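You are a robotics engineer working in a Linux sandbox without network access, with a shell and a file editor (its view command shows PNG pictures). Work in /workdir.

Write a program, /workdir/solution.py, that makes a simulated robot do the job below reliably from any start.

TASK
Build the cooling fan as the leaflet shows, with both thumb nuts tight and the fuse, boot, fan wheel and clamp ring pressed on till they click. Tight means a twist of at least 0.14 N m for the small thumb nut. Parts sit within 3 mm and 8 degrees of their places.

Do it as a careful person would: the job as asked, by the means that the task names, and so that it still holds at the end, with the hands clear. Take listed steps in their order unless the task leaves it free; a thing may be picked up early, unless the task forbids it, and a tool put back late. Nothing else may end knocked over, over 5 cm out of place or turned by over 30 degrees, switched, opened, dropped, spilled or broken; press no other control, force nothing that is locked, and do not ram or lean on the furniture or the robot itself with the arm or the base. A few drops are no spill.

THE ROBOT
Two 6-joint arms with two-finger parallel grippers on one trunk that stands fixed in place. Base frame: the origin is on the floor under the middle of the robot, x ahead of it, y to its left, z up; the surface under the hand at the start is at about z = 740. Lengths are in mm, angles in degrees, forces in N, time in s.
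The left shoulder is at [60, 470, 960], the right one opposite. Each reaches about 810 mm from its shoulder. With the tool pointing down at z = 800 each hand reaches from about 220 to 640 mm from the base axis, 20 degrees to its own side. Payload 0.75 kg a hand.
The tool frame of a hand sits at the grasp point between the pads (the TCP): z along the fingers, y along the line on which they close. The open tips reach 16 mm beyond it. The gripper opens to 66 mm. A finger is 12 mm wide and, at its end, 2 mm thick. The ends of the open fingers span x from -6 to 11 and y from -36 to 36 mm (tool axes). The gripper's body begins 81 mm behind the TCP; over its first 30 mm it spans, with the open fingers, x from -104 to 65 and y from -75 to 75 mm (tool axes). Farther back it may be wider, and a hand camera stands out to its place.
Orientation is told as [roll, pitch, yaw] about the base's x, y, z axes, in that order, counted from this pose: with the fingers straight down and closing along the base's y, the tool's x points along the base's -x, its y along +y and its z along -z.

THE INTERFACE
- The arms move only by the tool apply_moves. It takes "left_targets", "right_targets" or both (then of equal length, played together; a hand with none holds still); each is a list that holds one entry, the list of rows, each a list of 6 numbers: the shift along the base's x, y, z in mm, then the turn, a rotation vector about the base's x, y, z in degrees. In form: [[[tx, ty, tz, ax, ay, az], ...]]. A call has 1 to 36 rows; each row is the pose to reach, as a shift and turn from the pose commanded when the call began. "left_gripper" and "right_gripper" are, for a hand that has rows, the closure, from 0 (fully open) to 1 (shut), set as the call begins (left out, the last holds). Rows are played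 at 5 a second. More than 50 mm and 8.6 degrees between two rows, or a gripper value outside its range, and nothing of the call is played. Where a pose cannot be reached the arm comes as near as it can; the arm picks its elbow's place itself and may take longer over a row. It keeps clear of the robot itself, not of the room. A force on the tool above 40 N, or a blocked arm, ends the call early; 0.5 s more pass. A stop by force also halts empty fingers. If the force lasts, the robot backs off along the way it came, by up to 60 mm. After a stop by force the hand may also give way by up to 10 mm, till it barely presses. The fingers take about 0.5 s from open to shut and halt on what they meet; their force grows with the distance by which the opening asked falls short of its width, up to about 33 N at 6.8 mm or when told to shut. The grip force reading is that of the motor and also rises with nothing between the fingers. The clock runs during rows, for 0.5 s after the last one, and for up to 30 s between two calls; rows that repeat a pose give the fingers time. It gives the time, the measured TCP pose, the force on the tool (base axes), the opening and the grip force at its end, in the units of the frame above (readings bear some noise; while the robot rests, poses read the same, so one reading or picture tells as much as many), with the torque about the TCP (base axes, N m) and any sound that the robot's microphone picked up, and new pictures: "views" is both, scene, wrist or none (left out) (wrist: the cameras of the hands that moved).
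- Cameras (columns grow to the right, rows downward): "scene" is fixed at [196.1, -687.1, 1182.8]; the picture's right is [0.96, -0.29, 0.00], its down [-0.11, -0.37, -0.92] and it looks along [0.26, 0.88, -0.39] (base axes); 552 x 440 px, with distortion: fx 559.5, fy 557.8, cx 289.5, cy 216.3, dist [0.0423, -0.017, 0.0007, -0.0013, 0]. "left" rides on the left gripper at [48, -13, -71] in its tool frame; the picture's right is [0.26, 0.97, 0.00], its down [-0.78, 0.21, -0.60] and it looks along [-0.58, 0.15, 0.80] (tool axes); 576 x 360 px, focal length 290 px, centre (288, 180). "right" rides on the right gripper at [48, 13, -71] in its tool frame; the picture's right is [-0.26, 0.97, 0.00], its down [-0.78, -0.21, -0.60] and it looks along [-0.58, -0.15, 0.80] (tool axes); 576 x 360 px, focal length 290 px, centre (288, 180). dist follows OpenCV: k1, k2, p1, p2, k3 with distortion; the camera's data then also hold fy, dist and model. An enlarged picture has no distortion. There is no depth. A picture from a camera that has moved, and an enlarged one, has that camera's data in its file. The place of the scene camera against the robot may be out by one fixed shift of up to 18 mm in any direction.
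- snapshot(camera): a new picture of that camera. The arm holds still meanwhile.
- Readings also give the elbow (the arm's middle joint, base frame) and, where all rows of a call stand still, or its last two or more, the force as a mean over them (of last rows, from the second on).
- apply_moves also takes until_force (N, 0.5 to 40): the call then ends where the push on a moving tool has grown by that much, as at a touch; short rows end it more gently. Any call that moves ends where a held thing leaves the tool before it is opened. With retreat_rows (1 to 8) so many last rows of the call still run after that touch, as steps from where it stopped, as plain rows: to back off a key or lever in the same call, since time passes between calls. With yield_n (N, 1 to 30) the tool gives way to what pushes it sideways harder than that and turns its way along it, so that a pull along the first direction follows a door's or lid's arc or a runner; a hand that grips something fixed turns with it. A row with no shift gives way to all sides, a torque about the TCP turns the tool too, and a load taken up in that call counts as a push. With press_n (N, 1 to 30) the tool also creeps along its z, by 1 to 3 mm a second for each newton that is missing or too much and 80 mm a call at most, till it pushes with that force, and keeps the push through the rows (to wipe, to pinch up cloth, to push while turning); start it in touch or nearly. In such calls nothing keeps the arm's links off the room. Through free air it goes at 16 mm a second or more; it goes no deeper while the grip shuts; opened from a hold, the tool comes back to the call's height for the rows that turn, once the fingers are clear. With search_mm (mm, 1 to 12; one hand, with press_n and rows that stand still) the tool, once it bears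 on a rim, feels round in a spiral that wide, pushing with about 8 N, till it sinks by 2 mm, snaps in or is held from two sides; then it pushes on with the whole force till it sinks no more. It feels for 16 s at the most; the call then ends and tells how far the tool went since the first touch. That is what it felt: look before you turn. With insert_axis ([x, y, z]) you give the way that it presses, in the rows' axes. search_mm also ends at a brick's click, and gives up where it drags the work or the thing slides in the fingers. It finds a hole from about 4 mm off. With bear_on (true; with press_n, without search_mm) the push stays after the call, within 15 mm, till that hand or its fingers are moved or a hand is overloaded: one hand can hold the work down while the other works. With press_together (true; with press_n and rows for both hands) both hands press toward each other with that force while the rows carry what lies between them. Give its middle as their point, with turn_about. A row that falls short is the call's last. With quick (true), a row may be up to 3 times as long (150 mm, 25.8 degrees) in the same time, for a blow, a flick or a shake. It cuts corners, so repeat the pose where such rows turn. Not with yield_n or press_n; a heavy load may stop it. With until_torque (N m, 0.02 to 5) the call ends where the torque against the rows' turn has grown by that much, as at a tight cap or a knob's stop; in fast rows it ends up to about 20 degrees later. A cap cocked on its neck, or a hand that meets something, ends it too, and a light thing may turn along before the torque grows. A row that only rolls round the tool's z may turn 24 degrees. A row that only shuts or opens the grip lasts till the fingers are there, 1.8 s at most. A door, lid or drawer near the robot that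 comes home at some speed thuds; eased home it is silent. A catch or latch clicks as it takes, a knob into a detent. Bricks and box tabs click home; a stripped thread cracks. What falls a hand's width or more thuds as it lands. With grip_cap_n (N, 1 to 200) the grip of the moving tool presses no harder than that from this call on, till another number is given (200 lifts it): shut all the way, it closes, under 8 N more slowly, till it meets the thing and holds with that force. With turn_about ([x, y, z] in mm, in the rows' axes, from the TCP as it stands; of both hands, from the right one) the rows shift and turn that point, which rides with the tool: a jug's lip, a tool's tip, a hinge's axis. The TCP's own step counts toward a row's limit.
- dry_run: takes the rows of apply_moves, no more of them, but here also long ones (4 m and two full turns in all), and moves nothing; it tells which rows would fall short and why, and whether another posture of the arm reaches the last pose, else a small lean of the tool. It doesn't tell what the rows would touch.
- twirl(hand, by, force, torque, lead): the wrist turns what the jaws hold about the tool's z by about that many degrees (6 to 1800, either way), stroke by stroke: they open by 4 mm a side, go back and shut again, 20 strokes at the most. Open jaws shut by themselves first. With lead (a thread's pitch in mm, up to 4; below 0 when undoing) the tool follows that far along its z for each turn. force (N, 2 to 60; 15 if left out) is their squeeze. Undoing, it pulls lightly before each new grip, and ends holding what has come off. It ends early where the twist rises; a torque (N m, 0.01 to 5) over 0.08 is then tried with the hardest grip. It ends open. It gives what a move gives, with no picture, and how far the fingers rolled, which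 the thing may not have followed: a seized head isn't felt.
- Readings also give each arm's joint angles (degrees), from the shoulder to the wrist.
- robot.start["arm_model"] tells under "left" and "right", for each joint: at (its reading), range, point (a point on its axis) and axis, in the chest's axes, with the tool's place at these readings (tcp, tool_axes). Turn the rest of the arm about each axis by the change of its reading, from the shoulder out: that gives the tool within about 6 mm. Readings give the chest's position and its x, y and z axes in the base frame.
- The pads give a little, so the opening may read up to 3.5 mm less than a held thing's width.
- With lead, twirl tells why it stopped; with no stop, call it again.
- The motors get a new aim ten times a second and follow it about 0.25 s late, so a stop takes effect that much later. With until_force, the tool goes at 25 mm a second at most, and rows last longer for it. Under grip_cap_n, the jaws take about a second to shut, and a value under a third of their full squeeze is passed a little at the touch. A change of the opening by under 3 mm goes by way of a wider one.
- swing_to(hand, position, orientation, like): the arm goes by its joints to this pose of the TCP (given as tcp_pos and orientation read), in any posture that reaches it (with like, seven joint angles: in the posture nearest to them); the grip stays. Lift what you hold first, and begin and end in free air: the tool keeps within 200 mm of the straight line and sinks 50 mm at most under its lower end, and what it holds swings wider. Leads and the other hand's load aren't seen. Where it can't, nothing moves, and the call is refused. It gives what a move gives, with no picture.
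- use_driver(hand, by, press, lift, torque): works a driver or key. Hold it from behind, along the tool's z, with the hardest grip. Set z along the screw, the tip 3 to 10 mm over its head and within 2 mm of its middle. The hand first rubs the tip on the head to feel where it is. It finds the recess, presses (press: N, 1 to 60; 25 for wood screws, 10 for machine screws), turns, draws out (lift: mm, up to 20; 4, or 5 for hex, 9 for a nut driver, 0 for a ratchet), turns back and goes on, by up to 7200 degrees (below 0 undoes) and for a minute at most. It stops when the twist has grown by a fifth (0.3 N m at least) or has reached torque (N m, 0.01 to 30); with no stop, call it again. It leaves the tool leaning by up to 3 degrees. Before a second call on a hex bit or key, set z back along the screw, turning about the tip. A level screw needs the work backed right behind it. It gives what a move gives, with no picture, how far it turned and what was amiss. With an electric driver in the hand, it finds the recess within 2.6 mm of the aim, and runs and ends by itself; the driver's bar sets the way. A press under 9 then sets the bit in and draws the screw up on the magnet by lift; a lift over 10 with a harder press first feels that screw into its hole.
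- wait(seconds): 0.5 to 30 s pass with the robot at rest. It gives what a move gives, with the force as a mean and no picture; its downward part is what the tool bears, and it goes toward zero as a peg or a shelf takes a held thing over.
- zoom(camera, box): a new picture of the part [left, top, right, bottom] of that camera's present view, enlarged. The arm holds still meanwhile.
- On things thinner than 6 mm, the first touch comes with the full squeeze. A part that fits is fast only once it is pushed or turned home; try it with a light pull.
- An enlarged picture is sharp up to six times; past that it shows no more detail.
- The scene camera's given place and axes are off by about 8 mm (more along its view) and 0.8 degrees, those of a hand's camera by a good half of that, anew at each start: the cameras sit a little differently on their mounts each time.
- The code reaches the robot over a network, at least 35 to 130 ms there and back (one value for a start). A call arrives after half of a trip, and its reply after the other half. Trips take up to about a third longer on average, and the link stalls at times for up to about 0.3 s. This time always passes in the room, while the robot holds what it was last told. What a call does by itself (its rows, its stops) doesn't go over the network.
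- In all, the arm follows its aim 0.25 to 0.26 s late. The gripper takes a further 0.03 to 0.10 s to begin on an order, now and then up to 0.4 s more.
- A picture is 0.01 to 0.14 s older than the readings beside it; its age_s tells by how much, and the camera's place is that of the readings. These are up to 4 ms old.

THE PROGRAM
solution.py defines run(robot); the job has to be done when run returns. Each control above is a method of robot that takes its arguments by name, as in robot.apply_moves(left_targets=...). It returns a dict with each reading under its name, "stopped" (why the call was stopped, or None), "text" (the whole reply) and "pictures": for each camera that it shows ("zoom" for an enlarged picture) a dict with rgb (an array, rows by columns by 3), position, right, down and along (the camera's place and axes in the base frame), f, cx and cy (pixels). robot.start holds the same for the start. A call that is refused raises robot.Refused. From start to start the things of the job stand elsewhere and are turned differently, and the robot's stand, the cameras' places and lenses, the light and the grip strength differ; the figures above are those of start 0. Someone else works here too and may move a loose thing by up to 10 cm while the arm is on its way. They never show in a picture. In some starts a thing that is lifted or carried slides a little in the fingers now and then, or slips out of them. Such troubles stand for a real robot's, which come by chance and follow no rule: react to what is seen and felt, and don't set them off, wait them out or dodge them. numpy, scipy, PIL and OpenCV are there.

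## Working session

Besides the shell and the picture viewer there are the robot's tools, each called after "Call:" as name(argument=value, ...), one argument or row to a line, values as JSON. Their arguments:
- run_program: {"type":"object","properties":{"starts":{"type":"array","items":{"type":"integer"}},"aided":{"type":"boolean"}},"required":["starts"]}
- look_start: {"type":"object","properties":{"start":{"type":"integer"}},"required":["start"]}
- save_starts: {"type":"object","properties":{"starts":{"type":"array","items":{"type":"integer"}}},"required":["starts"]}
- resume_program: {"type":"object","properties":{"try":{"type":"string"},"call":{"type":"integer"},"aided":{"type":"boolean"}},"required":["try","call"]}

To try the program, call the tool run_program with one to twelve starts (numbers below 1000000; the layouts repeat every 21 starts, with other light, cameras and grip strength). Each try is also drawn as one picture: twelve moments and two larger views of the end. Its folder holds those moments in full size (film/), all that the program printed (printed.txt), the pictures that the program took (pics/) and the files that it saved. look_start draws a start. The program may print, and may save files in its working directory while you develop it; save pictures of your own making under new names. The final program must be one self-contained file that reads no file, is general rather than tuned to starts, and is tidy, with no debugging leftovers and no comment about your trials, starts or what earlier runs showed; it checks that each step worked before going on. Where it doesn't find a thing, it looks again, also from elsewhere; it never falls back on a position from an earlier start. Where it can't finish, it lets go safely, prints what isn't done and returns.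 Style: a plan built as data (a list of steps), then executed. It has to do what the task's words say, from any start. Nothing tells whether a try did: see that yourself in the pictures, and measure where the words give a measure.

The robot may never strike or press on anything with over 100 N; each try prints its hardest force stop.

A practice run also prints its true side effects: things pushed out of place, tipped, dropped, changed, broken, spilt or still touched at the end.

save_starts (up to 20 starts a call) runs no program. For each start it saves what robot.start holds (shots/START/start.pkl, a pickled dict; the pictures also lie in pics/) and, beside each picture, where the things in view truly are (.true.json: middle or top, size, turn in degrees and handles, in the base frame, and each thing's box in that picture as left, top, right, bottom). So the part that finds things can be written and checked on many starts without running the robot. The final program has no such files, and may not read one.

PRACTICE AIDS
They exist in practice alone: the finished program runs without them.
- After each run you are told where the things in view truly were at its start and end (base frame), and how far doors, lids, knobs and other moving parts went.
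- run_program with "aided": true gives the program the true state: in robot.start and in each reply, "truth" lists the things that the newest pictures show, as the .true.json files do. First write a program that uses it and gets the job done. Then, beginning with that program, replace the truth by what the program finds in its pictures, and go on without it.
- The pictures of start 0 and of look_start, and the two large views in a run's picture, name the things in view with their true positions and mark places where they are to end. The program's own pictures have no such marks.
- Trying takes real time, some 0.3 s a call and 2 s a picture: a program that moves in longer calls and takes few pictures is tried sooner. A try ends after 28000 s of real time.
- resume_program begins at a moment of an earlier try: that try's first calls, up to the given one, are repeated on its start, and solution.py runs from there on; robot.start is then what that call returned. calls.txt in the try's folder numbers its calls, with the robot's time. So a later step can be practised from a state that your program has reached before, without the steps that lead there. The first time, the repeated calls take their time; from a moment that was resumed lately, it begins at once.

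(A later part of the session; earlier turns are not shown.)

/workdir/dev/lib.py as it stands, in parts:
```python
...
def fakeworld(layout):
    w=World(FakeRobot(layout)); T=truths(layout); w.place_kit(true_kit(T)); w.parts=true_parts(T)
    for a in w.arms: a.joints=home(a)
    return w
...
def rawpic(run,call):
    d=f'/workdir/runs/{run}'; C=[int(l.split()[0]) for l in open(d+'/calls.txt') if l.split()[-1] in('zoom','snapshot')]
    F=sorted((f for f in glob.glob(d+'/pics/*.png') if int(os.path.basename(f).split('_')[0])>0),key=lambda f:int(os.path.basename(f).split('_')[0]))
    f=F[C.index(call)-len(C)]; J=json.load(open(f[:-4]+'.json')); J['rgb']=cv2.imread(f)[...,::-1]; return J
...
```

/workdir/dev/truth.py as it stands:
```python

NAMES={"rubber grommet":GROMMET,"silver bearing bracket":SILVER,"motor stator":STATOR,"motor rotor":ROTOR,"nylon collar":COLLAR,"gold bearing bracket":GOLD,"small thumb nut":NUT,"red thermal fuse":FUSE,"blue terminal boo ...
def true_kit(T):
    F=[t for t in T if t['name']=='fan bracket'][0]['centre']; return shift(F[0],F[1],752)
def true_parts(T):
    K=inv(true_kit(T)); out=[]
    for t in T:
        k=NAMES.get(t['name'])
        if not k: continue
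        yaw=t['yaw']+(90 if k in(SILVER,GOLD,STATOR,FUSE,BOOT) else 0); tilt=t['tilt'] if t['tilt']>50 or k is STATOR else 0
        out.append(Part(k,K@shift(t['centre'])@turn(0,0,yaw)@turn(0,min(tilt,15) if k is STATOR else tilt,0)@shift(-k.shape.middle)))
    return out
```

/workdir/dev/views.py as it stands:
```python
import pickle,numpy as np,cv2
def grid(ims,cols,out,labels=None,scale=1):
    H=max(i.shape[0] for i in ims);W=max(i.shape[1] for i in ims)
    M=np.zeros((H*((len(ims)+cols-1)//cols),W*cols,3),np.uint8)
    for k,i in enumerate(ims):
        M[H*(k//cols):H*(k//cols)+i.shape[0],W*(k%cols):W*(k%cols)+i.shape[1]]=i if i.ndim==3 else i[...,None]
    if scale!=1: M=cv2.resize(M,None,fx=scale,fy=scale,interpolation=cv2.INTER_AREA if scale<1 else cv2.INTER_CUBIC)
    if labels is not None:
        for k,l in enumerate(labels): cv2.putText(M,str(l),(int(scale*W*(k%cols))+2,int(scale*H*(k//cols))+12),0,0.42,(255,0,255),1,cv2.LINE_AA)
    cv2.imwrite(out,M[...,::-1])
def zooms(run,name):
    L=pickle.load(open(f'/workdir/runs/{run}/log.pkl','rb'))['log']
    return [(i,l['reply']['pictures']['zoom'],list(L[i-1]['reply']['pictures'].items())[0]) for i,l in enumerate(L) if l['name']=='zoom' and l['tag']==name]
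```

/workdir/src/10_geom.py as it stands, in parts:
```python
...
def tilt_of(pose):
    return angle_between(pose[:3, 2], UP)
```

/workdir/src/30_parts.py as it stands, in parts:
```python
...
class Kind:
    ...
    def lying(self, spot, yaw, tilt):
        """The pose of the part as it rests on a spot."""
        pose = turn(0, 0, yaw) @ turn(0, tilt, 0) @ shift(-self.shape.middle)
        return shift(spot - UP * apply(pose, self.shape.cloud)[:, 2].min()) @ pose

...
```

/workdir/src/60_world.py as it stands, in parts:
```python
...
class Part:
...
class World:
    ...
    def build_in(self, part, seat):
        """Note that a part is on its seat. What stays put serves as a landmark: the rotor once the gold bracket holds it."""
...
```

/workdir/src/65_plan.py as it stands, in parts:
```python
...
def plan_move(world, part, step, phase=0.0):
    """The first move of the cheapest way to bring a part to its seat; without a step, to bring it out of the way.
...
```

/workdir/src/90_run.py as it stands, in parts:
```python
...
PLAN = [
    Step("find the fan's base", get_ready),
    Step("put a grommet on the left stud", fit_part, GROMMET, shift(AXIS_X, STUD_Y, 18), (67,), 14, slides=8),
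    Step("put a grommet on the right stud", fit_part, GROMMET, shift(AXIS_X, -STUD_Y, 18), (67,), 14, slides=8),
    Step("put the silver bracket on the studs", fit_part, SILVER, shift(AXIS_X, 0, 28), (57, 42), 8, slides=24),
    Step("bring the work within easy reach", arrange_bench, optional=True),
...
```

View /tmp/a.png

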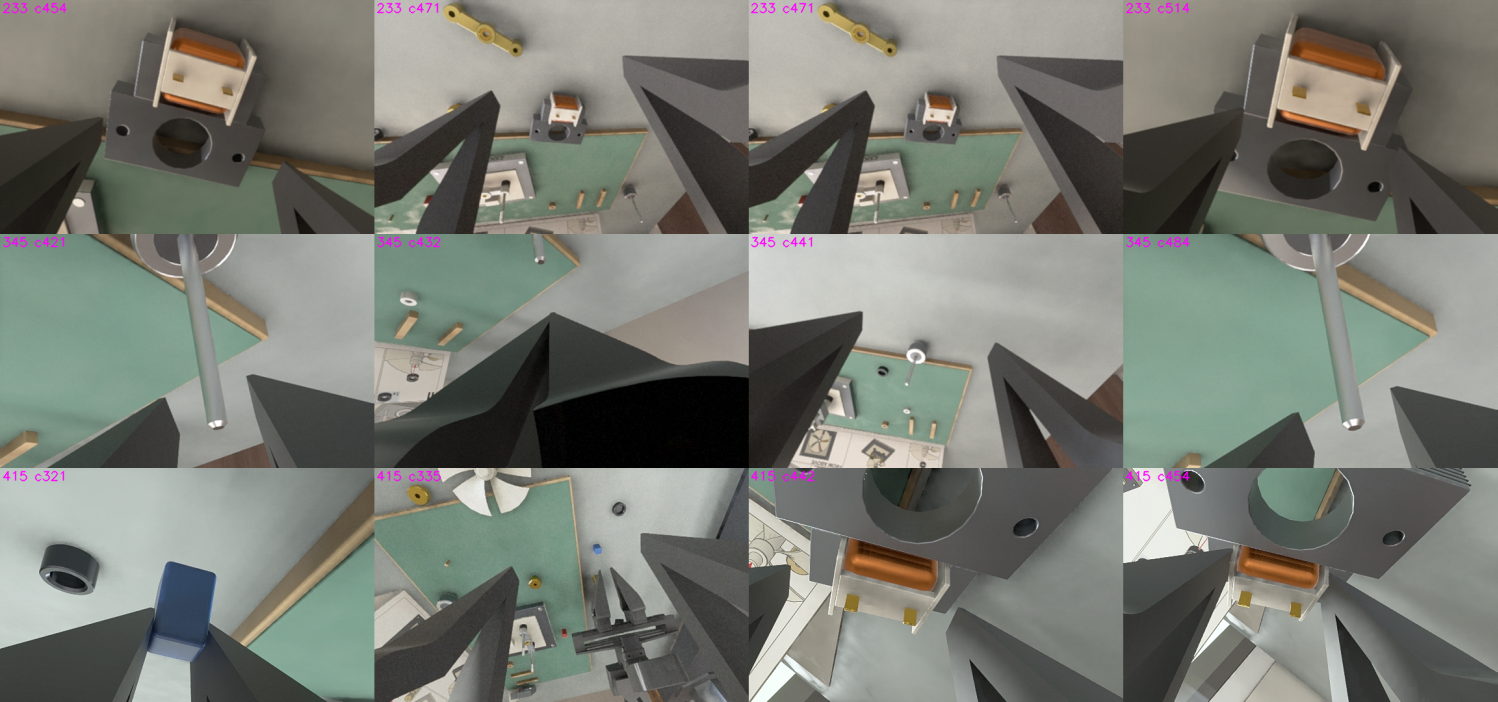

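Call:
run_program(
  starts=[420,448,470,493,515,537,559,584,606,628,650],
  aided=false,
)

```text
start 420: the program ran to its end; ended at 1322 s after 1138 calls; force stops 0; side effects: none; picture: runs/051_start420/film.png
truly, at the start (base frame, mm): rubber grommet middle [341.0, 375.0, 745.0], turned -12.0 degrees; rubber grommet middle [273.0, 372.0, 745.0], turned -56.0 degrees; silver bearing bracket middle [404.0, 267.0, 758.0], turned -134.0 degrees; motor stator middle [570.0, 418.0, 765.0], turned -119.0 degrees; motor rotor middle [619.0, 202.0, 793.0], turned 175.0 degrees; nylon collar middle [487.0, 434.0, 744.0], turned 128.0 degrees; gold bearing bracket middle [406.0, 97.0, 762.0], turned 75.0 degrees; small thumb nut middle [326.0, -149.0, 749.0], turned -47.0 degrees; small thumb nut middle [587.0, -55.0, 761.0], turned -121.0 degrees; red thermal fuse middle [404.0, -228.0, 748.0], turned -15.0 degrees; blue terminal boot middle [613.0, 32.0, 760.0], turned 100.0 degrees; fan wheel middle [511.0, -193.0, 761.0], turned -176.0 degrees; clamp ring middle [300.0, -5.0, 744.0], turned 11.0 degrees; fan bracket middle [512.0, 110.0, 794.0], turned -90.0 degrees; fan job board middle [505.0, 110.0, 752.0], turned -90.0 degrees
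truly, at the end (base frame, mm): rubber grommet middle [500.0, 142.0, 775.0], turned -47.0 degrees; rubber grommet middle [500.0, 77.0, 775.0], turned 170.0 degrees; silver bearing bracket middle [501.0, 110.0, 786.0], turned 90.0 degrees; motor stator middle [518.0, 110.0, 803.0], turned -90.0 degrees; motor rotor middle [501.0, 110.0, 823.0], turned 142.0 degrees; gold bearing bracket middle [501.0, 110.0, 818.0], turned 90.0 degrees; small thumb nut middle [500.0, 77.0, 835.0], turned -27.0 degrees; small thumb nut middle [500.0, 141.0, 835.0], turned -104.0 degrees; red thermal fuse middle [539.0, 121.0, 824.0], turned 91.0 degrees; blue terminal boot middle [539.0, 99.0, 824.0], turned 86.0 degrees; fan wheel middle [501.0, 109.0, 863.0], turned -81.0 degrees; clamp ring middle [501.0, 109.0, 879.0], turned 26.0 degrees; fan bracket middle [512.0, 109.0, 794.0], turned -90.0 degrees; fan job board middle [505.0, 110.0, 752.0], turned -90.0 degrees
The fan is built.

start 448: the program ran to its end; ended at 1508 s after 1187 calls; force stops 0; side effects: none; picture: runs/051_start448/film.png
truly, at the start (base frame, mm): rubber grommet middle [442.0, 192.0, 757.0], turned 92.0 degrees; rubber grommet middle [485.0, 141.0, 757.0], turned 31.0 degrees; silver bearing bracket middle [605.0, 312.0, 754.0], turned 108.0 degrees; motor stator middle [399.0, 78.0, 762.0], turned 74.0 degrees; motor rotor middle [606.0, 220.0, 793.0], turned 97.0 degrees; nylon collar middle [333.0, -55.0, 744.0], turned -137.0 degrees; gold bearing bracket middle [436.0, -190.0, 762.0], turned 88.0 degrees; small thumb nut middle [507.0, -265.0, 761.0], turned 131.0 degrees; small thumb nut middle [477.0, -135.0, 761.0], turned -178.0 degrees; red thermal fuse middle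 [434.0, -267.0, 760.0], turned -176.0 degrees; blue terminal boot middle [579.0, -90.0, 760.0], turned -24.0 degrees; fan wheel middle [645.0, -252.0, 772.0], turned -126.0 degrees; clamp ring middle [320.0, 14.0, 744.0], turned 105.0 degrees; fan bracket middle [562.0, 10.0, 794.0], turned -90.0 degrees; fan job board middle [555.0, 10.0, 752.0], turned -90.0 degrees
truly, at the end (base frame, mm): rubber grommet middle [531.0, -11.0, 775.0], turned -140.0 degrees; rubber grommet middle [520.0, 52.0, 775.0], turned 77.0 degrees; silver bearing bracket middle [526.0, 20.0, 786.0], turned 101.0 degrees; motor stator middle [542.0, 24.0, 803.0], turned -79.0 degrees; motor rotor middle [526.0, 21.0, 823.0], turned 73.0 degrees; gold bearing bracket middle [525.0, 21.0, 818.0], turned 101.0 degrees; small thumb nut middle [532.0, -11.0, 835.0], turned 158.0 degrees; small thumb nut middle [519.0, 52.0, 835.0], turned 50.0 degrees; red thermal fuse middle [561.0, 39.0, 824.0], turned -82.0 degrees; blue terminal boot middle [565.0, 18.0, 824.0], turned -81.0 degrees; fan wheel middle [525.0, 21.0, 862.0], turned -73.0 degrees; clamp ring middle [525.0, 21.0, 879.0], turned 92.0 degrees; fan bracket middle [537.0, 23.0, 794.0], turned -79.0 degrees; fan job board middle [555.0, 10.0, 752.0], turned -90.0 degrees
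The fan is built.

start 470: the program ran to its end; ended at 1530 s after 1159 calls; force stops 0; side effects: none; picture: runs/051_start470/film.png
truly, at the start (base frame, mm): rubber grommet middle [407.0, -23.0, 757.0], turned -171.0 degrees; rubber grommet middle [619.0, 18.0, 757.0], turned -3.0 degrees; silver bearing bracket middle [371.0, 253.0, 758.0], turned -92.0 degrees; motor stator middle [489.0, 211.0, 770.0], turned -122.0 degrees; motor rotor middle [327.0, 123.0, 781.0], turned 159.0 degrees; nylon collar middle [308.0, 72.0, 744.0], turned 127.0 degrees; gold bearing bracket middle [324.0, 6.0, 750.0], turned -163.0 degrees; small thumb nut middle [396.0, 14.0, 761.0], turned -88.0 degrees; small thumb nut middle [337.0, -208.0, 749.0], turned 99.0 degrees; red thermal fuse middle [351.0, -124.0, 748.0], turned -12.0 degrees; blue terminal boot middle [430.0, -310.0, 748.0], turned -54.0 degrees; fan wheel middle [609.0, -244.0, 772.0], turned -84.0 degrees; clamp ring middle [398.0, -235.0, 756.0], turned -24.0 degrees; fan bracket middle [512.0, 10.0, 794.0], turned -90.0 degrees; fan job board middle [505.0, 10.0, 752.0], turned -90.0 degrees
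truly, at the end (base frame, mm): rubber grommet middle [500.0, 41.0, 775.0], turned -168.0 degrees; rubber grommet middle [500.0, -23.0, 775.0], turned 21.0 degrees; silver bearing bracket middle [500.0, 9.0, 786.0], turned 89.0 degrees; motor stator middle [516.0, 10.0, 803.0], turned -90.0 degrees; motor rotor middle [500.0, 10.0, 823.0], turned -165.0 degrees; nylon collar middle [499.0, 9.0, 813.0], turned 173.0 degrees; gold bearing bracket middle [500.0, 10.0, 818.0], turned 90.0 degrees; small thumb nut middle [500.0, 41.0, 835.0], turned -106.0 degrees; small thumb nut middle [500.0, -23.0, 835.0], turned 68.0 degrees; red thermal fuse middle [537.0, 21.0, 824.0], turned -91.0 degrees; blue terminal boot middle [537.0, -1.0, 824.0], turned -91.0 degrees; fan wheel middle [500.0, 10.0, 863.0], turned -82.0 degrees; clamp ring middle [500.0, 10.0, 879.0], turned 9.0 degrees; fan bracket middle [512.0, 9.0, 794.0], turned -90.0 degrees; fan job board middle [505.0, 10.0, 752.0], turned -90.0 degrees
The fan is built.

start 493: the program ran to its end; ended at 1557 s after 1303 calls; force stops 0; side effects: none; picture: runs/051_start493/film.png
truly, at the start (base frame, mm): rubber grommet middle [295.0, -35.0, 745.0], turned -123.0 degrees; rubber grommet middle [464.0, 370.0, 745.0], turned 11.0 degrees; silver bearing bracket middle [331.0, 268.0, 752.0], turned -175.0 degrees; motor stator middle [474.0, 215.0, 770.0], turned -89.0 degrees; motor rotor middle [404.0, 316.0, 781.0], turned -127.0 degrees; nylon collar middle [557.0, 352.0, 744.0], turned 140.0 degrees; gold bearing bracket middle [404.0, -4.0, 762.0], turned 110.0 degrees; small thumb nut middle [615.0, 16.0, 761.0], turned 83.0 degrees; small thumb nut middle [444.0, -266.0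, 761.0], turned -60.0 degrees; red thermal fuse middle [403.0, -137.0, 760.0], turned 88.0 degrees; blue terminal boot middle [346.0, -273.0, 748.0], turned 39.0 degrees; fan wheel middle [570.0, -190.0, 772.0], turned -90.0 degrees; clamp ring middle [405.0, 115.0, 756.0], turned -161.0 degrees; fan bracket middle [512.0, 10.0, 794.0], turned -90.0 degrees; fan job board middle [505.0, 10.0, 752.0], turned -90.0 degrees; fan leaflet middle [765.0, 150.0, 873.0], turned -90.0 degrees
truly, at the end (base frame, mm): rubber grommet middle [500.0, -22.0, 775.0], turned 79.0 degrees; silver bearing bracket middle [500.0, 10.0, 786.0], turned -90.0 degrees; motor stator middle [517.0, 11.0, 803.0], turned -89.0 degrees; motor rotor middle [500.0, 10.0, 823.0], turned -108.0 degrees; gold bearing bracket middle [500.0, 10.0, 818.0], turned 90.0 degrees; small thumb nut middle [500.0, 42.0, 835.0], turned 100.0 degrees; small thumb nut middle [500.0, -22.0, 835.0], turned -100.0 degrees; red thermal fuse middle [538.0, 22.0, 825.0], turned 87.0 degrees; blue terminal boot middle [538.0, 0.0, 824.0], turned -90.0 degrees; fan wheel middle [500.0, 10.0, 862.0], turned -10.0 degrees; clamp ring middle [500.0, 10.0, 879.0], turned 169.0 degrees; fan bracket middle [512.0, 10.0, 794.0], turned -90.0 degrees; fan job board middle [505.0, 10.0, 752.0], turned -90.0 degrees
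The fan is built.

start 515: the program ran to its end; ended at 1529 s after 1205 calls; force stops 0; side effects: none; picture: runs/051_start515/film.png
truly, at the start (base frame, mm): rubber grommet middle [329.0, -99.0, 745.0], turned -116.0 degrees; rubber grommet middle [533.0, 208.0, 757.0], turned 72.0 degrees; silver bearing bracket middle [498.0, 317.0, 753.0], turned -85.0 degrees; motor stator middle [339.0, 230.0, 762.0], turned 86.0 degrees; motor rotor middle [479.0, -127.0, 793.0], turned -74.0 degrees; nylon collar middle [328.0, -8.0, 744.0], turned -99.0 degrees; gold bearing bracket middle [440.0, -274.0, 758.0], turned -55.0 degrees; small thumb nut middle [384.0, -321.0, 749.0], turned -162.0 degrees; small thumb nut middle [609.0, -47.0, 761.0], turned -72.0 degrees; red thermal fuse middle [398.0, -29.0, 760.0], turned -113.0 degrees; blue terminal boot middle [412.0, 55.0, 760.0], turned -76.0 degrees; fan wheel middle [570.0, -266.0, 772.0], turned 111.0 degrees; clamp ring middle [336.0, -46.0, 744.0], turned -133.0 degrees; fan bracket middle [512.0, 10.0, 794.0], turned -90.0 degrees; fan job board middle [505.0, 10.0, 752.0], turned -90.0 degrees
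truly, at the end (base frame, mm): rubber grommet middle [501.0, -21.0, 775.0], turned -159.0 degrees; silver bearing bracket middle [501.0, 10.0, 786.0], turned 90.0 degrees; motor stator middle [517.0, 10.0, 803.0], turned -89.0 degrees; motor rotor middle [501.0, 10.0, 823.0], turned -58.0 degrees; gold bearing bracket middle [500.0, 10.0, 818.0], turned 90.0 degrees; small thumb nut middle [501.0, -22.0, 835.0], turned -81.0 degrees; small thumb nut middle [501.0, 42.0, 835.0], turned -116.0 degrees; red thermal fuse middle [538.0, 21.0, 824.0], turned -89.0 degrees; blue terminal boot middle [538.0, -1.0, 824.0], turned -92.0 degrees; fan wheel middle [500.0, 11.0, 862.0], turned 148.0 degrees; clamp ring middle [500.0, 11.0, 879.0], turned 32.0 degrees; fan bracket middle [513.0, 10.0, 794.0], turned -90.0 degrees; fan job board middle [505.0, 10.0, 752.0], turned -90.0 degrees
The fan is built.

start 537: the program ran to its end; ended at 1403 s after 1146 calls; force stops 0; side effects: none; picture: runs/051_start537/film.png
truly, at the start (base frame, mm): rubber grommet middle [373.0, 172.0, 757.0], turned -76.0 degrees; rubber grommet middle [629.0, 206.0, 757.0], turned -29.0 degrees; silver bearing bracket middle [402.0, 312.0, 758.0], turned 76.0 degrees; motor stator middle [488.0, 361.0, 761.0], turned 90.0 degrees; motor rotor middle [510.0, -95.0, 793.0], turned -14.0 degrees; nylon collar middle [593.0, 383.0, 744.0], turned -156.0 degrees; gold bearing bracket middle [376.0, -169.0, 762.0], turned 89.0 degrees; small thumb nut middle [611.0, 48.0, 761.0], turned -24.0 degrees; small thumb nut middle [452.0, 178.0, 761.0], turned 72.0 degrees; red thermal fuse middle [412.0, -31.0, 760.0], turned -105.0 degrees; blue terminal boot middle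 [448.0, -275.0, 748.0], turned -77.0 degrees; fan wheel middle [570.0, -207.0, 772.0], turned 166.0 degrees; clamp ring middle [578.0, -71.0, 756.0], turned -172.0 degrees; fan bracket middle [512.0, 60.0, 794.0], turned -90.0 degrees; fan job board middle [505.0, 60.0, 752.0], turned -90.0 degrees
truly, at the end (base frame, mm): rubber grommet middle [499.0, 90.0, 775.0], turned -55.0 degrees; rubber grommet middle [498.0, 26.0, 775.0], turned -52.0 degrees; silver bearing bracket middle [499.0, 58.0, 786.0], turned 89.0 degrees; motor stator middle [515.0, 59.0, 803.0], turned -91.0 degrees; motor rotor middle [499.0, 58.0, 823.0], turned 16.0 degrees; nylon collar middle [499.0, 59.0, 813.0], turned 159.0 degrees; gold bearing bracket middle [499.0, 59.0, 818.0], turned -91.0 degrees; small thumb nut middle [498.0, 26.0, 835.0], turned -17.0 degrees; small thumb nut middle [499.0, 90.0, 835.0], turned 28.0 degrees; red thermal fuse middle [536.0, 70.0, 825.0], turned -92.0 degrees; blue terminal boot middle [536.0, 47.0, 824.0], turned 88.0 degrees; fan wheel middle [498.0, 59.0, 862.0], turned 135.0 degrees; clamp ring middle [498.0, 58.0, 879.0], turned -177.0 degrees; fan bracket middle [511.0, 58.0, 794.0], turned -91.0 degrees; fan job board middle [505.0, 60.0, 752.0], turned -90.0 degrees
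The fan is built.

start 559: the program ran to its end; ended at 1392 s after 1106 calls; force stops 0; side effects: none; picture: runs/051_start559/film.png
truly, at the start (base frame, mm): rubber grommet middle [407.0, 337.0, 757.0], turned 22.0 degrees; rubber grommet middle [615.0, 115.0, 757.0], turned -112.0 degrees; silver bearing bracket middle [334.0, 86.0, 753.0], turned 160.0 degrees; motor stator middle [595.0, 359.0, 762.0], turned -11.0 degrees; motor rotor middle [513.0, 289.0, 793.0], turned 166.0 degrees; nylon collar middle [614.0, 67.0, 756.0], turned 171.0 degrees; gold bearing bracket middle [423.0, -72.0, 762.0], turned -179.0 degrees; small thumb nut middle [371.0, 233.0, 761.0], turned -14.0 degrees; small thumb nut middle [392.0, 154.0, 761.0], turned 43.0 degrees; red thermal fuse middle [395.0, 11.0, 760.0], turned -154.0 degrees; blue terminal boot middle [527.0, -45.0, 760.0], turned 174.0 degrees; fan wheel middle [434.0, -167.0, 772.0], turned 73.0 degrees; clamp ring middle [315.0, 0.0, 744.0], turned 82.0 degrees; fan bracket middle [512.0, 60.0, 794.0], turned -90.0 degrees; fan job board middle [505.0, 60.0, 752.0], turned -90.0 degrees
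truly, at the end (base frame, mm): rubber grommet middle [500.0, 27.0, 775.0], turned -74.0 degrees; silver bearing bracket middle [499.0, 59.0, 786.0], turned -90.0 degrees; motor stator middle [516.0, 59.0, 803.0], turned -90.0 degrees; motor rotor middle [499.0, 59.0, 823.0], turned -28.0 degrees; nylon collar middle [500.0, 59.0, 813.0], turned -167.0 degrees; gold bearing bracket middle [499.0, 59.0, 818.0], turned -90.0 degrees; small thumb nut middle [500.0, 27.0, 835.0], turned -33.0 degrees; small thumb nut middle [500.0, 91.0, 835.0], turned 21.0 degrees; red thermal fuse middle [537.0, 70.0, 824.0], turned -90.0 degrees; blue terminal boot middle [537.0, 48.0, 824.0], turned 88.0 degrees; fan wheel middle [500.0, 59.0, 863.0], turned -10.0 degrees; clamp ring middle [500.0, 59.0, 879.0], turned 107.0 degrees; fan bracket middle [512.0, 59.0, 794.0], turned -90.0 degrees; fan job board middle [505.0, 60.0, 752.0], turned -90.0 degrees
The fan is built.

start 584: the program ran to its end; ended at 456 s after 440 calls; force stops 0; side effects: none; picture: runs/051_start584/film.png
truly, at the start (base frame, mm): rubber grommet middle [443.0, 318.0, 757.0], turned 86.0 degrees; rubber grommet middle [545.0, 209.0, 757.0], turned -6.0 degrees; silver bearing bracket middle [547.0, 400.0, 756.0], turned -72.0 degrees; motor stator middle [587.0, 281.0, 772.0], turned -155.0 degrees; motor rotor middle [340.0, 302.0, 781.0], turned 117.0 degrees; nylon collar middle [258.0, 128.0, 744.0], turned -51.0 degrees; gold bearing bracket middle [375.0, -21.0, 762.0], turned 102.0 degrees; small thumb nut middle [366.0, 72.0, 761.0], turned -52.0 degrees; small thumb nut middle [319.0, 167.0, 749.0], turned 28.0 degrees; red thermal fuse middle [411.0, 114.0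, 760.0], turned 174.0 degrees; blue terminal boot middle [320.0, -43.0, 748.0], turned 163.0 degrees; fan wheel middle [591.0, -144.0, 772.0], turned 36.0 degrees; clamp ring middle [380.0, -179.0, 750.0], turned 22.0 degrees; fan bracket middle [512.0, 110.0, 794.0], turned -90.0 degrees; fan job board middle [505.0, 110.0, 752.0], turned -90.0 degrees
truly, at the end (base frame, mm): rubber grommet middle [500.0, 78.0, 775.0], turned 73.0 degrees; rubber grommet middle [500.0, 142.0, 775.0], turned 41.0 degrees; silver bearing bracket middle [459.0, 456.0, 746.0], turned 28.0 degrees; motor stator middle [587.0, 281.0, 772.0], turned -155.0 degrees; motor rotor middle [340.0, 302.0, 781.0], turned 117.0 degrees; nylon collar middle [258.0, 128.0, 744.0], turned -51.0 degrees; gold bearing bracket middle [375.0, -21.0, 762.0], turned 102.0 degrees; small thumb nut middle [366.0, 72.0, 761.0], turned -52.0 degrees; small thumb nut middle [319.0, 167.0, 749.0], turned 28.0 degrees; red thermal fuse middle [411.0, 114.0, 760.0], turned 174.0 degrees; blue terminal boot middle [320.0, -43.0, 748.0], turned 163.0 degrees; fan wheel middle [591.0, -144.0, 772.0], turned 36.0 degrees; clamp ring middle [380.0, -179.0, 750.0], turned 21.0 degrees; fan bracket middle [512.0, 110.0, 794.0], turned -90.0 degrees; fan job board middle [505.0, 110.0, 752.0], turned -90.0 degrees
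truly, parts that move: second window handle turns from 0 (shut) to 90 (open) degrees: 0 at the start, 0 to 0 on the way, 0 at the end
Giving up, as there is no way to take the silver bracket. Not done: put the silver bracket on the studs; bring the work within easy reach; put the stator on the studs; set the rotor into the stator; put the collar on the shaft; put the gold bracket on; start a thumb nut on the left stud; tighten the left thumb nut; start a thumb nut on the right stud; tighten the right thumb nut; press the fuse on the left tab; press the boot on the right tab; press the fan wheel on the shaft; press the clamp ring on the wheel

start 606: the program ran to its end; ended at 1741 s after 1433 calls; force stops 0; side effects: none; picture: runs/051_start606/film.png
truly, at the start (base frame, mm): rubber grommet middle [491.0, 205.0, 757.0], turned 35.0 degrees; rubber grommet middle [637.0, 250.0, 757.0], turned 157.0 degrees; silver bearing bracket middle [594.0, 378.0, 758.0], turned 35.0 degrees; motor stator middle [415.0, 219.0, 758.0], turned -83.0 degrees; motor rotor middle [398.0, 319.0, 755.0], turned -87.0 degrees; nylon collar middle [419.0, -42.0, 744.0], turned -16.0 degrees; gold bearing bracket middle [514.0, 23.0, 762.0], turned 91.0 degrees; small thumb nut middle [419.0, 138.0, 749.0], turned -153.0 degrees; small thumb nut middle [620.0, -139.0, 761.0], turned 2.0 degrees; red thermal fuse middle [457.0, 149.0, 748.0], turned 32.0 degrees; blue terminal boot middle [521.0, 82.0, 760.0], turned -142.0 degrees; fan wheel middle [727.0, -145.0, 772.0], turned 21.0 degrees; clamp ring middle [357.0, -35.0, 744.0], turned -49.0 degrees; fan bracket middle [612.0, 110.0, 794.0], turned -90.0 degrees; fan job board middle [605.0, 110.0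, 752.0], turned -90.0 degrees
truly, at the end (base frame, mm): rubber grommet middle [592.0, 86.0, 775.0], turned -10.0 degrees; rubber grommet middle [588.0, 149.0, 775.0], turned 130.0 degrees; silver bearing bracket middle [589.0, 118.0, 786.0], turned -86.0 degrees; motor stator middle [607.0, 119.0, 803.0], turned -85.0 degrees; motor rotor middle [589.0, 118.0, 823.0], turned -111.0 degrees; nylon collar middle [589.0, 118.0, 813.0], turned -142.0 degrees; gold bearing bracket middle [590.0, 118.0, 818.0], turned 94.0 degrees; small thumb nut middle [588.0, 150.0, 835.0], turned 179.0 degrees; small thumb nut middle [592.0, 86.0, 835.0], turned 28.0 degrees; red thermal fuse middle [627.0, 132.0, 824.0], turned -84.0 degrees; blue terminal boot middle [629.0, 110.0, 825.0], turned 89.0 degrees; fan wheel middle [589.0, 118.0, 863.0], turned 66.0 degrees; clamp ring middle [589.0, 118.0, 879.0], turned 20.0 degrees; fan bracket middle [602.0, 119.0, 794.0], turned -86.0 degrees; fan job board middle [605.0, 110.0, 752.0], turned -90.0 degrees
The fan is built.

start 628: the program ran to its end; ended at 1418 s after 1189 calls; force stops 0; side effects: none; picture: runs/051_start628/film.png
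truly, at the start (base frame, mm): rubber grommet middle [426.0, 349.0, 745.0], turned -114.0 degrees; rubber grommet middle [325.0, 14.0, 745.0], turned -163.0 degrees; silver bearing bracket middle [496.0, 234.0, 758.0], turned 27.0 degrees; motor stator middle [512.0, 363.0, 762.0], turned -45.0 degrees; motor rotor middle [446.0, -87.0, 793.0], turned -14.0 degrees; nylon collar middle [320.0, 272.0, 744.0], turned 123.0 degrees; gold bearing bracket middle [514.0, -245.0, 750.0], turned 4.0 degrees; small thumb nut middle [425.0, -200.0, 761.0], turned -174.0 degrees; small thumb nut middle [663.0, 62.0, 761.0], turned -38.0 degrees; red thermal fuse middle [403.0, 19.0, 748.0], turned 64.0 degrees; blue terminal boot middle [566.0, -61.0, 760.0], turned 143.0 degrees; fan wheel middle [355.0, -83.0, 760.0], turned -87.0 degrees; clamp ring middle [569.0, 188.0, 756.0], turned 81.0 degrees; fan bracket middle [562.0, 60.0, 794.0], turned -90.0 degrees; fan job board middle [555.0, 60.0, 752.0], turned -90.0 degrees
truly, at the end (base frame, mm): rubber grommet middle [533.0, 47.0, 775.0], turned -74.0 degrees; rubber grommet middle [527.0, 111.0, 775.0], turned -145.0 degrees; silver bearing bracket middle [530.0, 79.0, 786.0], turned 96.0 degrees; motor stator middle [547.0, 81.0, 803.0], turned -84.0 degrees; motor rotor middle [530.0, 79.0, 823.0], turned -6.0 degrees; nylon collar middle [530.0, 79.0, 813.0], turned 48.0 degrees; gold bearing bracket middle [530.0, 79.0, 818.0], turned 96.0 degrees; small thumb nut middle [533.0, 47.0, 835.0], turned 55.0 degrees; small thumb nut middle [527.0, 111.0, 835.0], turned 63.0 degrees; red thermal fuse middle [566.0, 95.0, 824.0], turned 94.0 degrees; blue terminal boot middle [569.0, 73.0, 824.0], turned 92.0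 degrees; fan wheel middle [530.0, 79.0, 863.0], turned -76.0 degrees; clamp ring middle [531.0, 79.0, 879.0], turned 91.0 degrees; fan bracket middle [542.0, 80.0, 794.0], turned -84.0 degrees; fan job board middle [556.0, 60.0, 752.0], turned -90.0 degrees
The fan is built.

start 650: the program ran to its end; ended at 1657 s after 1252 calls; force stops 0; side effects: none; picture: runs/051_start650/film.png
truly, at the start (base frame, mm): rubber grommet middle [515.0, 136.0, 757.0], turned -22.0 degrees; rubber grommet middle [387.0, 147.0, 745.0], turned -91.0 degrees; silver bearing bracket middle [444.0, -61.0, 758.0], turned -78.0 degrees; motor stator middle [374.0, 270.0, 758.0], turned -112.0 degrees; motor rotor middle [506.0, -161.0, 793.0], turned 24.0 degrees; nylon collar middle [591.0, 65.0, 756.0], turned -157.0 degrees; gold bearing bracket middle [366.0, -139.0, 750.0], turned 166.0 degrees; small thumb nut middle [362.0, -185.0, 749.0], turned 85.0 degrees; small thumb nut middle [360.0, 0.0, 749.0], turned -52.0 degrees; red thermal fuse middle [554.0, -208.0, 760.0], turned -90.0 degrees; blue terminal boot middle [407.0, -238.0, 748.0], turned -97.0 degrees; fan wheel middle [600.0, -316.0, 772.0], turned 12.0 degrees; clamp ring middle [401.0, -181.0, 749.0], turned -96.0 degrees; fan bracket middle [562.0, -40.0, 794.0], turned -90.0 degrees; fan job board middle [555.0, -40.0, 752.0], turned -90.0 degrees
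truly, at the end (base frame, mm): rubber grommet middle [544.0, -16.0, 775.0], turned -22.0 degrees; rubber grommet middle [540.0, -79.0, 775.0], turned -148.0 degrees; silver bearing bracket middle [542.0, -47.0, 786.0], turned -94.0 degrees; motor stator middle [559.0, -48.0, 803.0], turned -94.0 degrees; motor rotor middle [542.0, -47.0, 823.0], turned 26.0 degrees; gold bearing bracket middle [542.0, -47.0, 818.0], turned 86.0 degrees; small thumb nut middle [540.0, -79.0, 835.0], turned 22.0 degrees; small thumb nut middle [544.0, -15.0, 835.0], turned -59.0 degrees; red thermal fuse middle [581.0, -39.0, 824.0], turned 89.0 degrees; blue terminal boot middle [579.0, -61.0, 824.0], turned 86.0 degrees; fan wheel middle [542.0, -47.0, 863.0], turned 62.0 degrees; clamp ring middle [542.0, -46.0, 879.0], turned 151.0 degrees; fan bracket middle [554.0, -48.0, 794.0], turned -94.0 degrees; fan job board middle [555.0, -40.0, 752.0], turned -90.0 degrees
The fan is built.
```

```bash
cd /workdir; cd dev; python - <<EOF
from lib import *
run='051_start584'; L=[l.split() for l in open(f'/workdir/runs/{run}/calls.txt')]
s=''.join(l[-1][0] for l in L); print(s[240:])
ims=[];lab=[]
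def add(c): ims.append((255*(rawpic(run,c)['rgb']/255.)**.75).astype(np.uint8)); lab.append(f'c{c}')
C=[i+1 for i in range(240,len(s)) if s[i]=='s' and L[i][-1]=='snapshot' or s[i]=='z' and s[i-1]!='z' and s[i+1:i+3]!='zz']
print(C)
for c in C[-20:-8]: add(c)
grid(ims,4,'/tmp/a.png',lab,.65)
EOF
```

```text
wszwawwszzzzzzzzzawwszzzzzzzzzawwszzzzzzzzzawszawszwawwszzzzzzzzzawwszzzzzzzzzawwszzzzzzzzzawszawszwawwszzzzzzzzzawwszzzzzzzzzawwszzzzzzzzzawszawszwawwszzzzzzzzzawwszzzzzzzzzawwszzzzzzzzzawszawszwaaaa
[242, 243, 248, 261, 274, 286, 287, 290, 291, 296, 309, 322, 334, 335, 338, 339, 344, 357, 370, 382, 383, 386, 387, 392, 405, 418, 430, 431, 434, 435]
```

View /tmp/a.png

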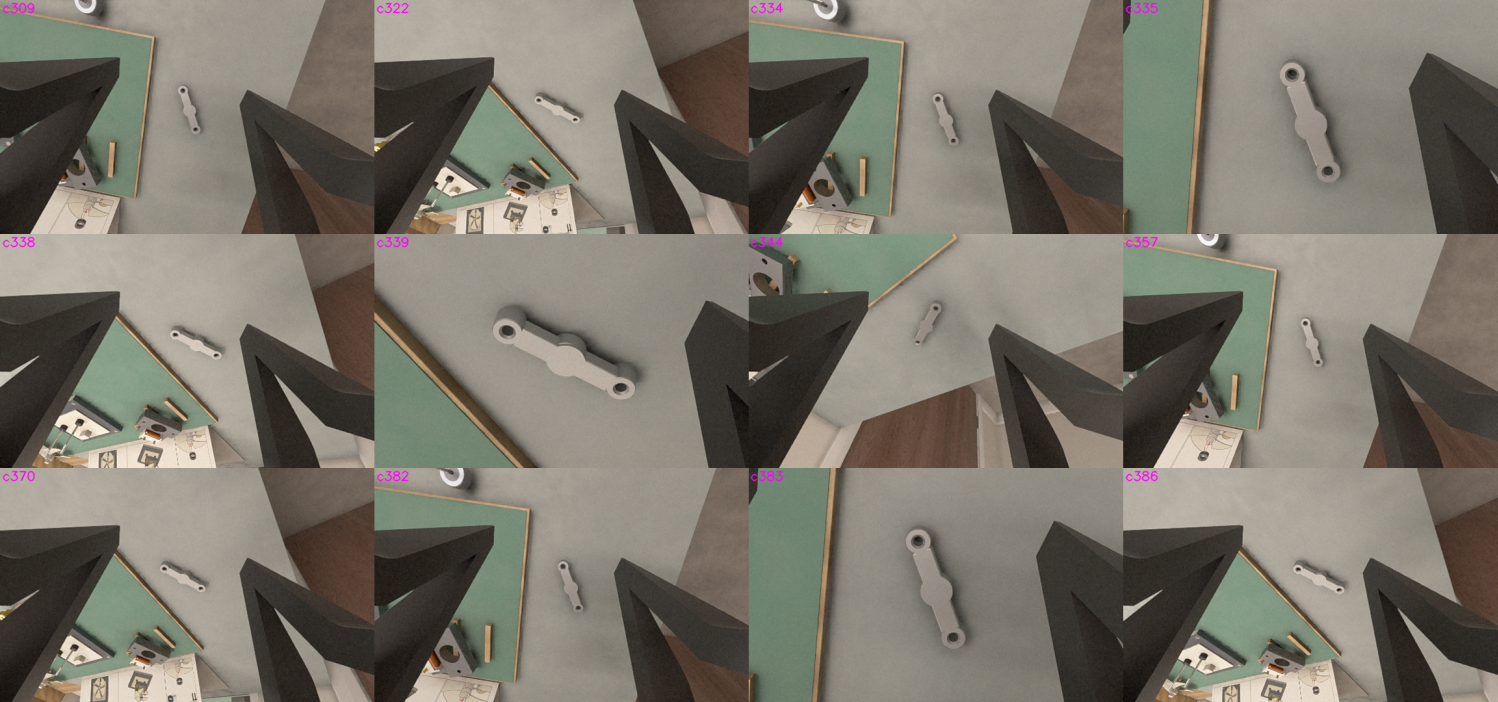

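```bash
cd /workdir; sed -n '/^def bracket/,/^$/p;/^def boss_pinches/,/^$/p' src/30_parts.py; sed -n '/^SILVER/,/^NUT_P/p' src/30_parts.py | head -14; sed -n '/^class Pinch/,/^@/p' src/30_parts.py | head -14; cd dev; export OMP_NUM_THREADS=1; python - <<EOF
from lib import *
run='051_start584'; L=[l.split() for l in open(f'/workdir/runs/{run}/calls.txt')]
s=''.join(l[-1][0] for l in L); print(s[205:248])
C=[i+1 for i in range(205,248) if s[i]=='z'][-3:]
grid([rawpic(run,c)['rgb'] for c in C+[248]],4,'/tmp/a.png',[str(c) for c in C+[248]],.55)
EOF
cat > flip.py <<'EOF'
from lib import *
def chain(w,part,step):
    out=[]
    for _ in range(5):
        m=plan_move(w,part,step)
        if not m: return out+['NONE']
        if m.is_last: return out+['seat']
        part.pose=m.end; out.append('T%.0f'%tilt_of(m.end))
    return out+['LOOP']
if __name__=='__main__':
  for i in map(int,sys.argv[1:]):
    step=PLAN[i]; kind=step.kind
    for tilt in kind.tilts[1:]:
        w=fakeworld(17); w.parts=[p for p in w.parts if p.kind is not kind]
        for s in PLAN[:i]:
            if s.action is fit_part and s.kind is not kind:
                p=next(p for p in w.parts if p.kind is s.kind and not p.fitted); w.build_in(p,s.seat)
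        part=Part(kind,kind.lying(np.array((-53,346,-12.)),118,tilt)); w.parts.append(part); t=time.time()
        print(kind.name,tilt,chain(w,part,step),'%.0fs'%(time.time()-t),flush=True)
EOF
timeout 200 python flip.py 3 8 15 & timeout 200 python flip.py 5 6 9 13; wait
```

```text
def bracket(colour, legs, bar, boss, cone):
    bush = spokes(4.3, 2)
    return Shape(
        Piece(np.zeros((0, 14)), np.c_[bush * 4.3 + boss[1] * UP, bush * 0 + UP], "brass" if cone else colour),
        *[tube(7.5, 0, legs, colour, (0, side * STUD_Y), bore=2.8, rounding=(0.5, 0.5)) for side in SIDES],
        *[block((-6, 6), (6 * side, 28 * side), bar, colour, 0.8) for side in SIDES],
        tube(9.4, *boss, colour, bore=2.7, mouth=(0, cone), rounding=(0.5, 0.5)))

def boss_pinches(height, boss, bar):
    """A bracket is taken across its boss; lying on its side, by the boss's ends or by the rim that stands over the bar."""
    return [*[Pinch((0, 0, height), 18.8, {90 - skew, 90 + skew}, skew / 15) for skew in (0, 10, 20)],
            Pinch((0, 0, np.mean(boss)), np.ptp(boss), (0, 180), 3.0, (0, 0, -1), 90),
            Pinch((0, 0, bar + 4.8), 18.8, (0,), 6.0, (-1.5, 0, 0))]

SILVER = Kind("silver bracket", bracket("steel", 12, (0, 8), (0, 10.5), 3.1), 2, (0, 90, 180),
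              boss_pinches(6.7, (0, 10.5), 8), (10.5, 13))
GOLD = Kind("gold bracket", bracket("gold", 18, (10, 18), (10, 21), 0), 2, (0, 90, 180),
            boss_pinches(16, (10, 21), 18), (21, 12))
FUSE = Kind("fuse", cap("red"), 2, (0, 90, 180), CAP_PINCHES, (17, 2), slotted=True)
BOOT = Kind("boot", cap("blue"), 2, (0, 90, 180), CAP_PINCHES, (17, 2), slotted=True)
WHEEL = Kind("fan wheel", wheel(), 5, (0,),
             [Pinch((0, 0, 28.5), 20, range(0, 72, 12)), Pinch((0, 0, 37.5), 12, range(0, 72, 12), 1.5)], (41, 2), leans=(18,))
COIL_PINCHES = [Pinch((26, 0, 21.3), 38, (0, 180)), Pinch((26, 0, 22.6), 38, (0, 180), 0.4),
                *[Pinch((26, 0, 22), 38, (0, 180), 30.0, roll=3.5 * side) for side in SIDES]]
STATOR = Kind("stator", stator(), 1, (-11,), COIL_PINCHES, (16, 35), leans=(5, 24), weight=2.8)
ROTOR = Kind("rotor", rotor(), ROUND, (0, 90), [Pinch((0, 0, height), 4.8, offset=(0, 0, 2)) for height in (40, 70)], (26.8, 14),
             weight=1.0)
NUT_PINCHES = [Pinch((0, 0, 14.8), 22), Pinch((0, 0, 12.5), 22, cost=1.5), Pinch((0, 0, 16), 22, cost=30.0, offset=(-2, 0, -1)),
class Pinch:
    """A place where the fingers can take a part, coming from one of some azimuths.

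    The pads may be set off from that place along the tool's axes. A roll of 90 makes them close along the part's axis.
    """
    point: tuple
    width: float
    azimuths: tuple = (0,)
    cost: float = 0.0
    offset: tuple = (0, 0, 0)
    roll: float = 0.0


@dataclass(eq=False)
wszszaaawzzaaaaawszzaaaaaaaaaawszzawszwawws
rotor 90 ['seat'] 0s
silver bracket 90 ['seat'] 0s
thumb nut 64 ['seat'] 1s
thumb nut 90 ['seat'] 1s
silver bracket 180 ['NONE'] 2s
gold bracket 90 ['seat'] 0s
gold bracket 180 ['NONE'] 2s
thumb nut 180 ['T90', 'seat'] 5s
fuse 90 ['T0', 'seat'] 2s
fuse 180 ['T90', 'T0', 'seat'] 5s
```

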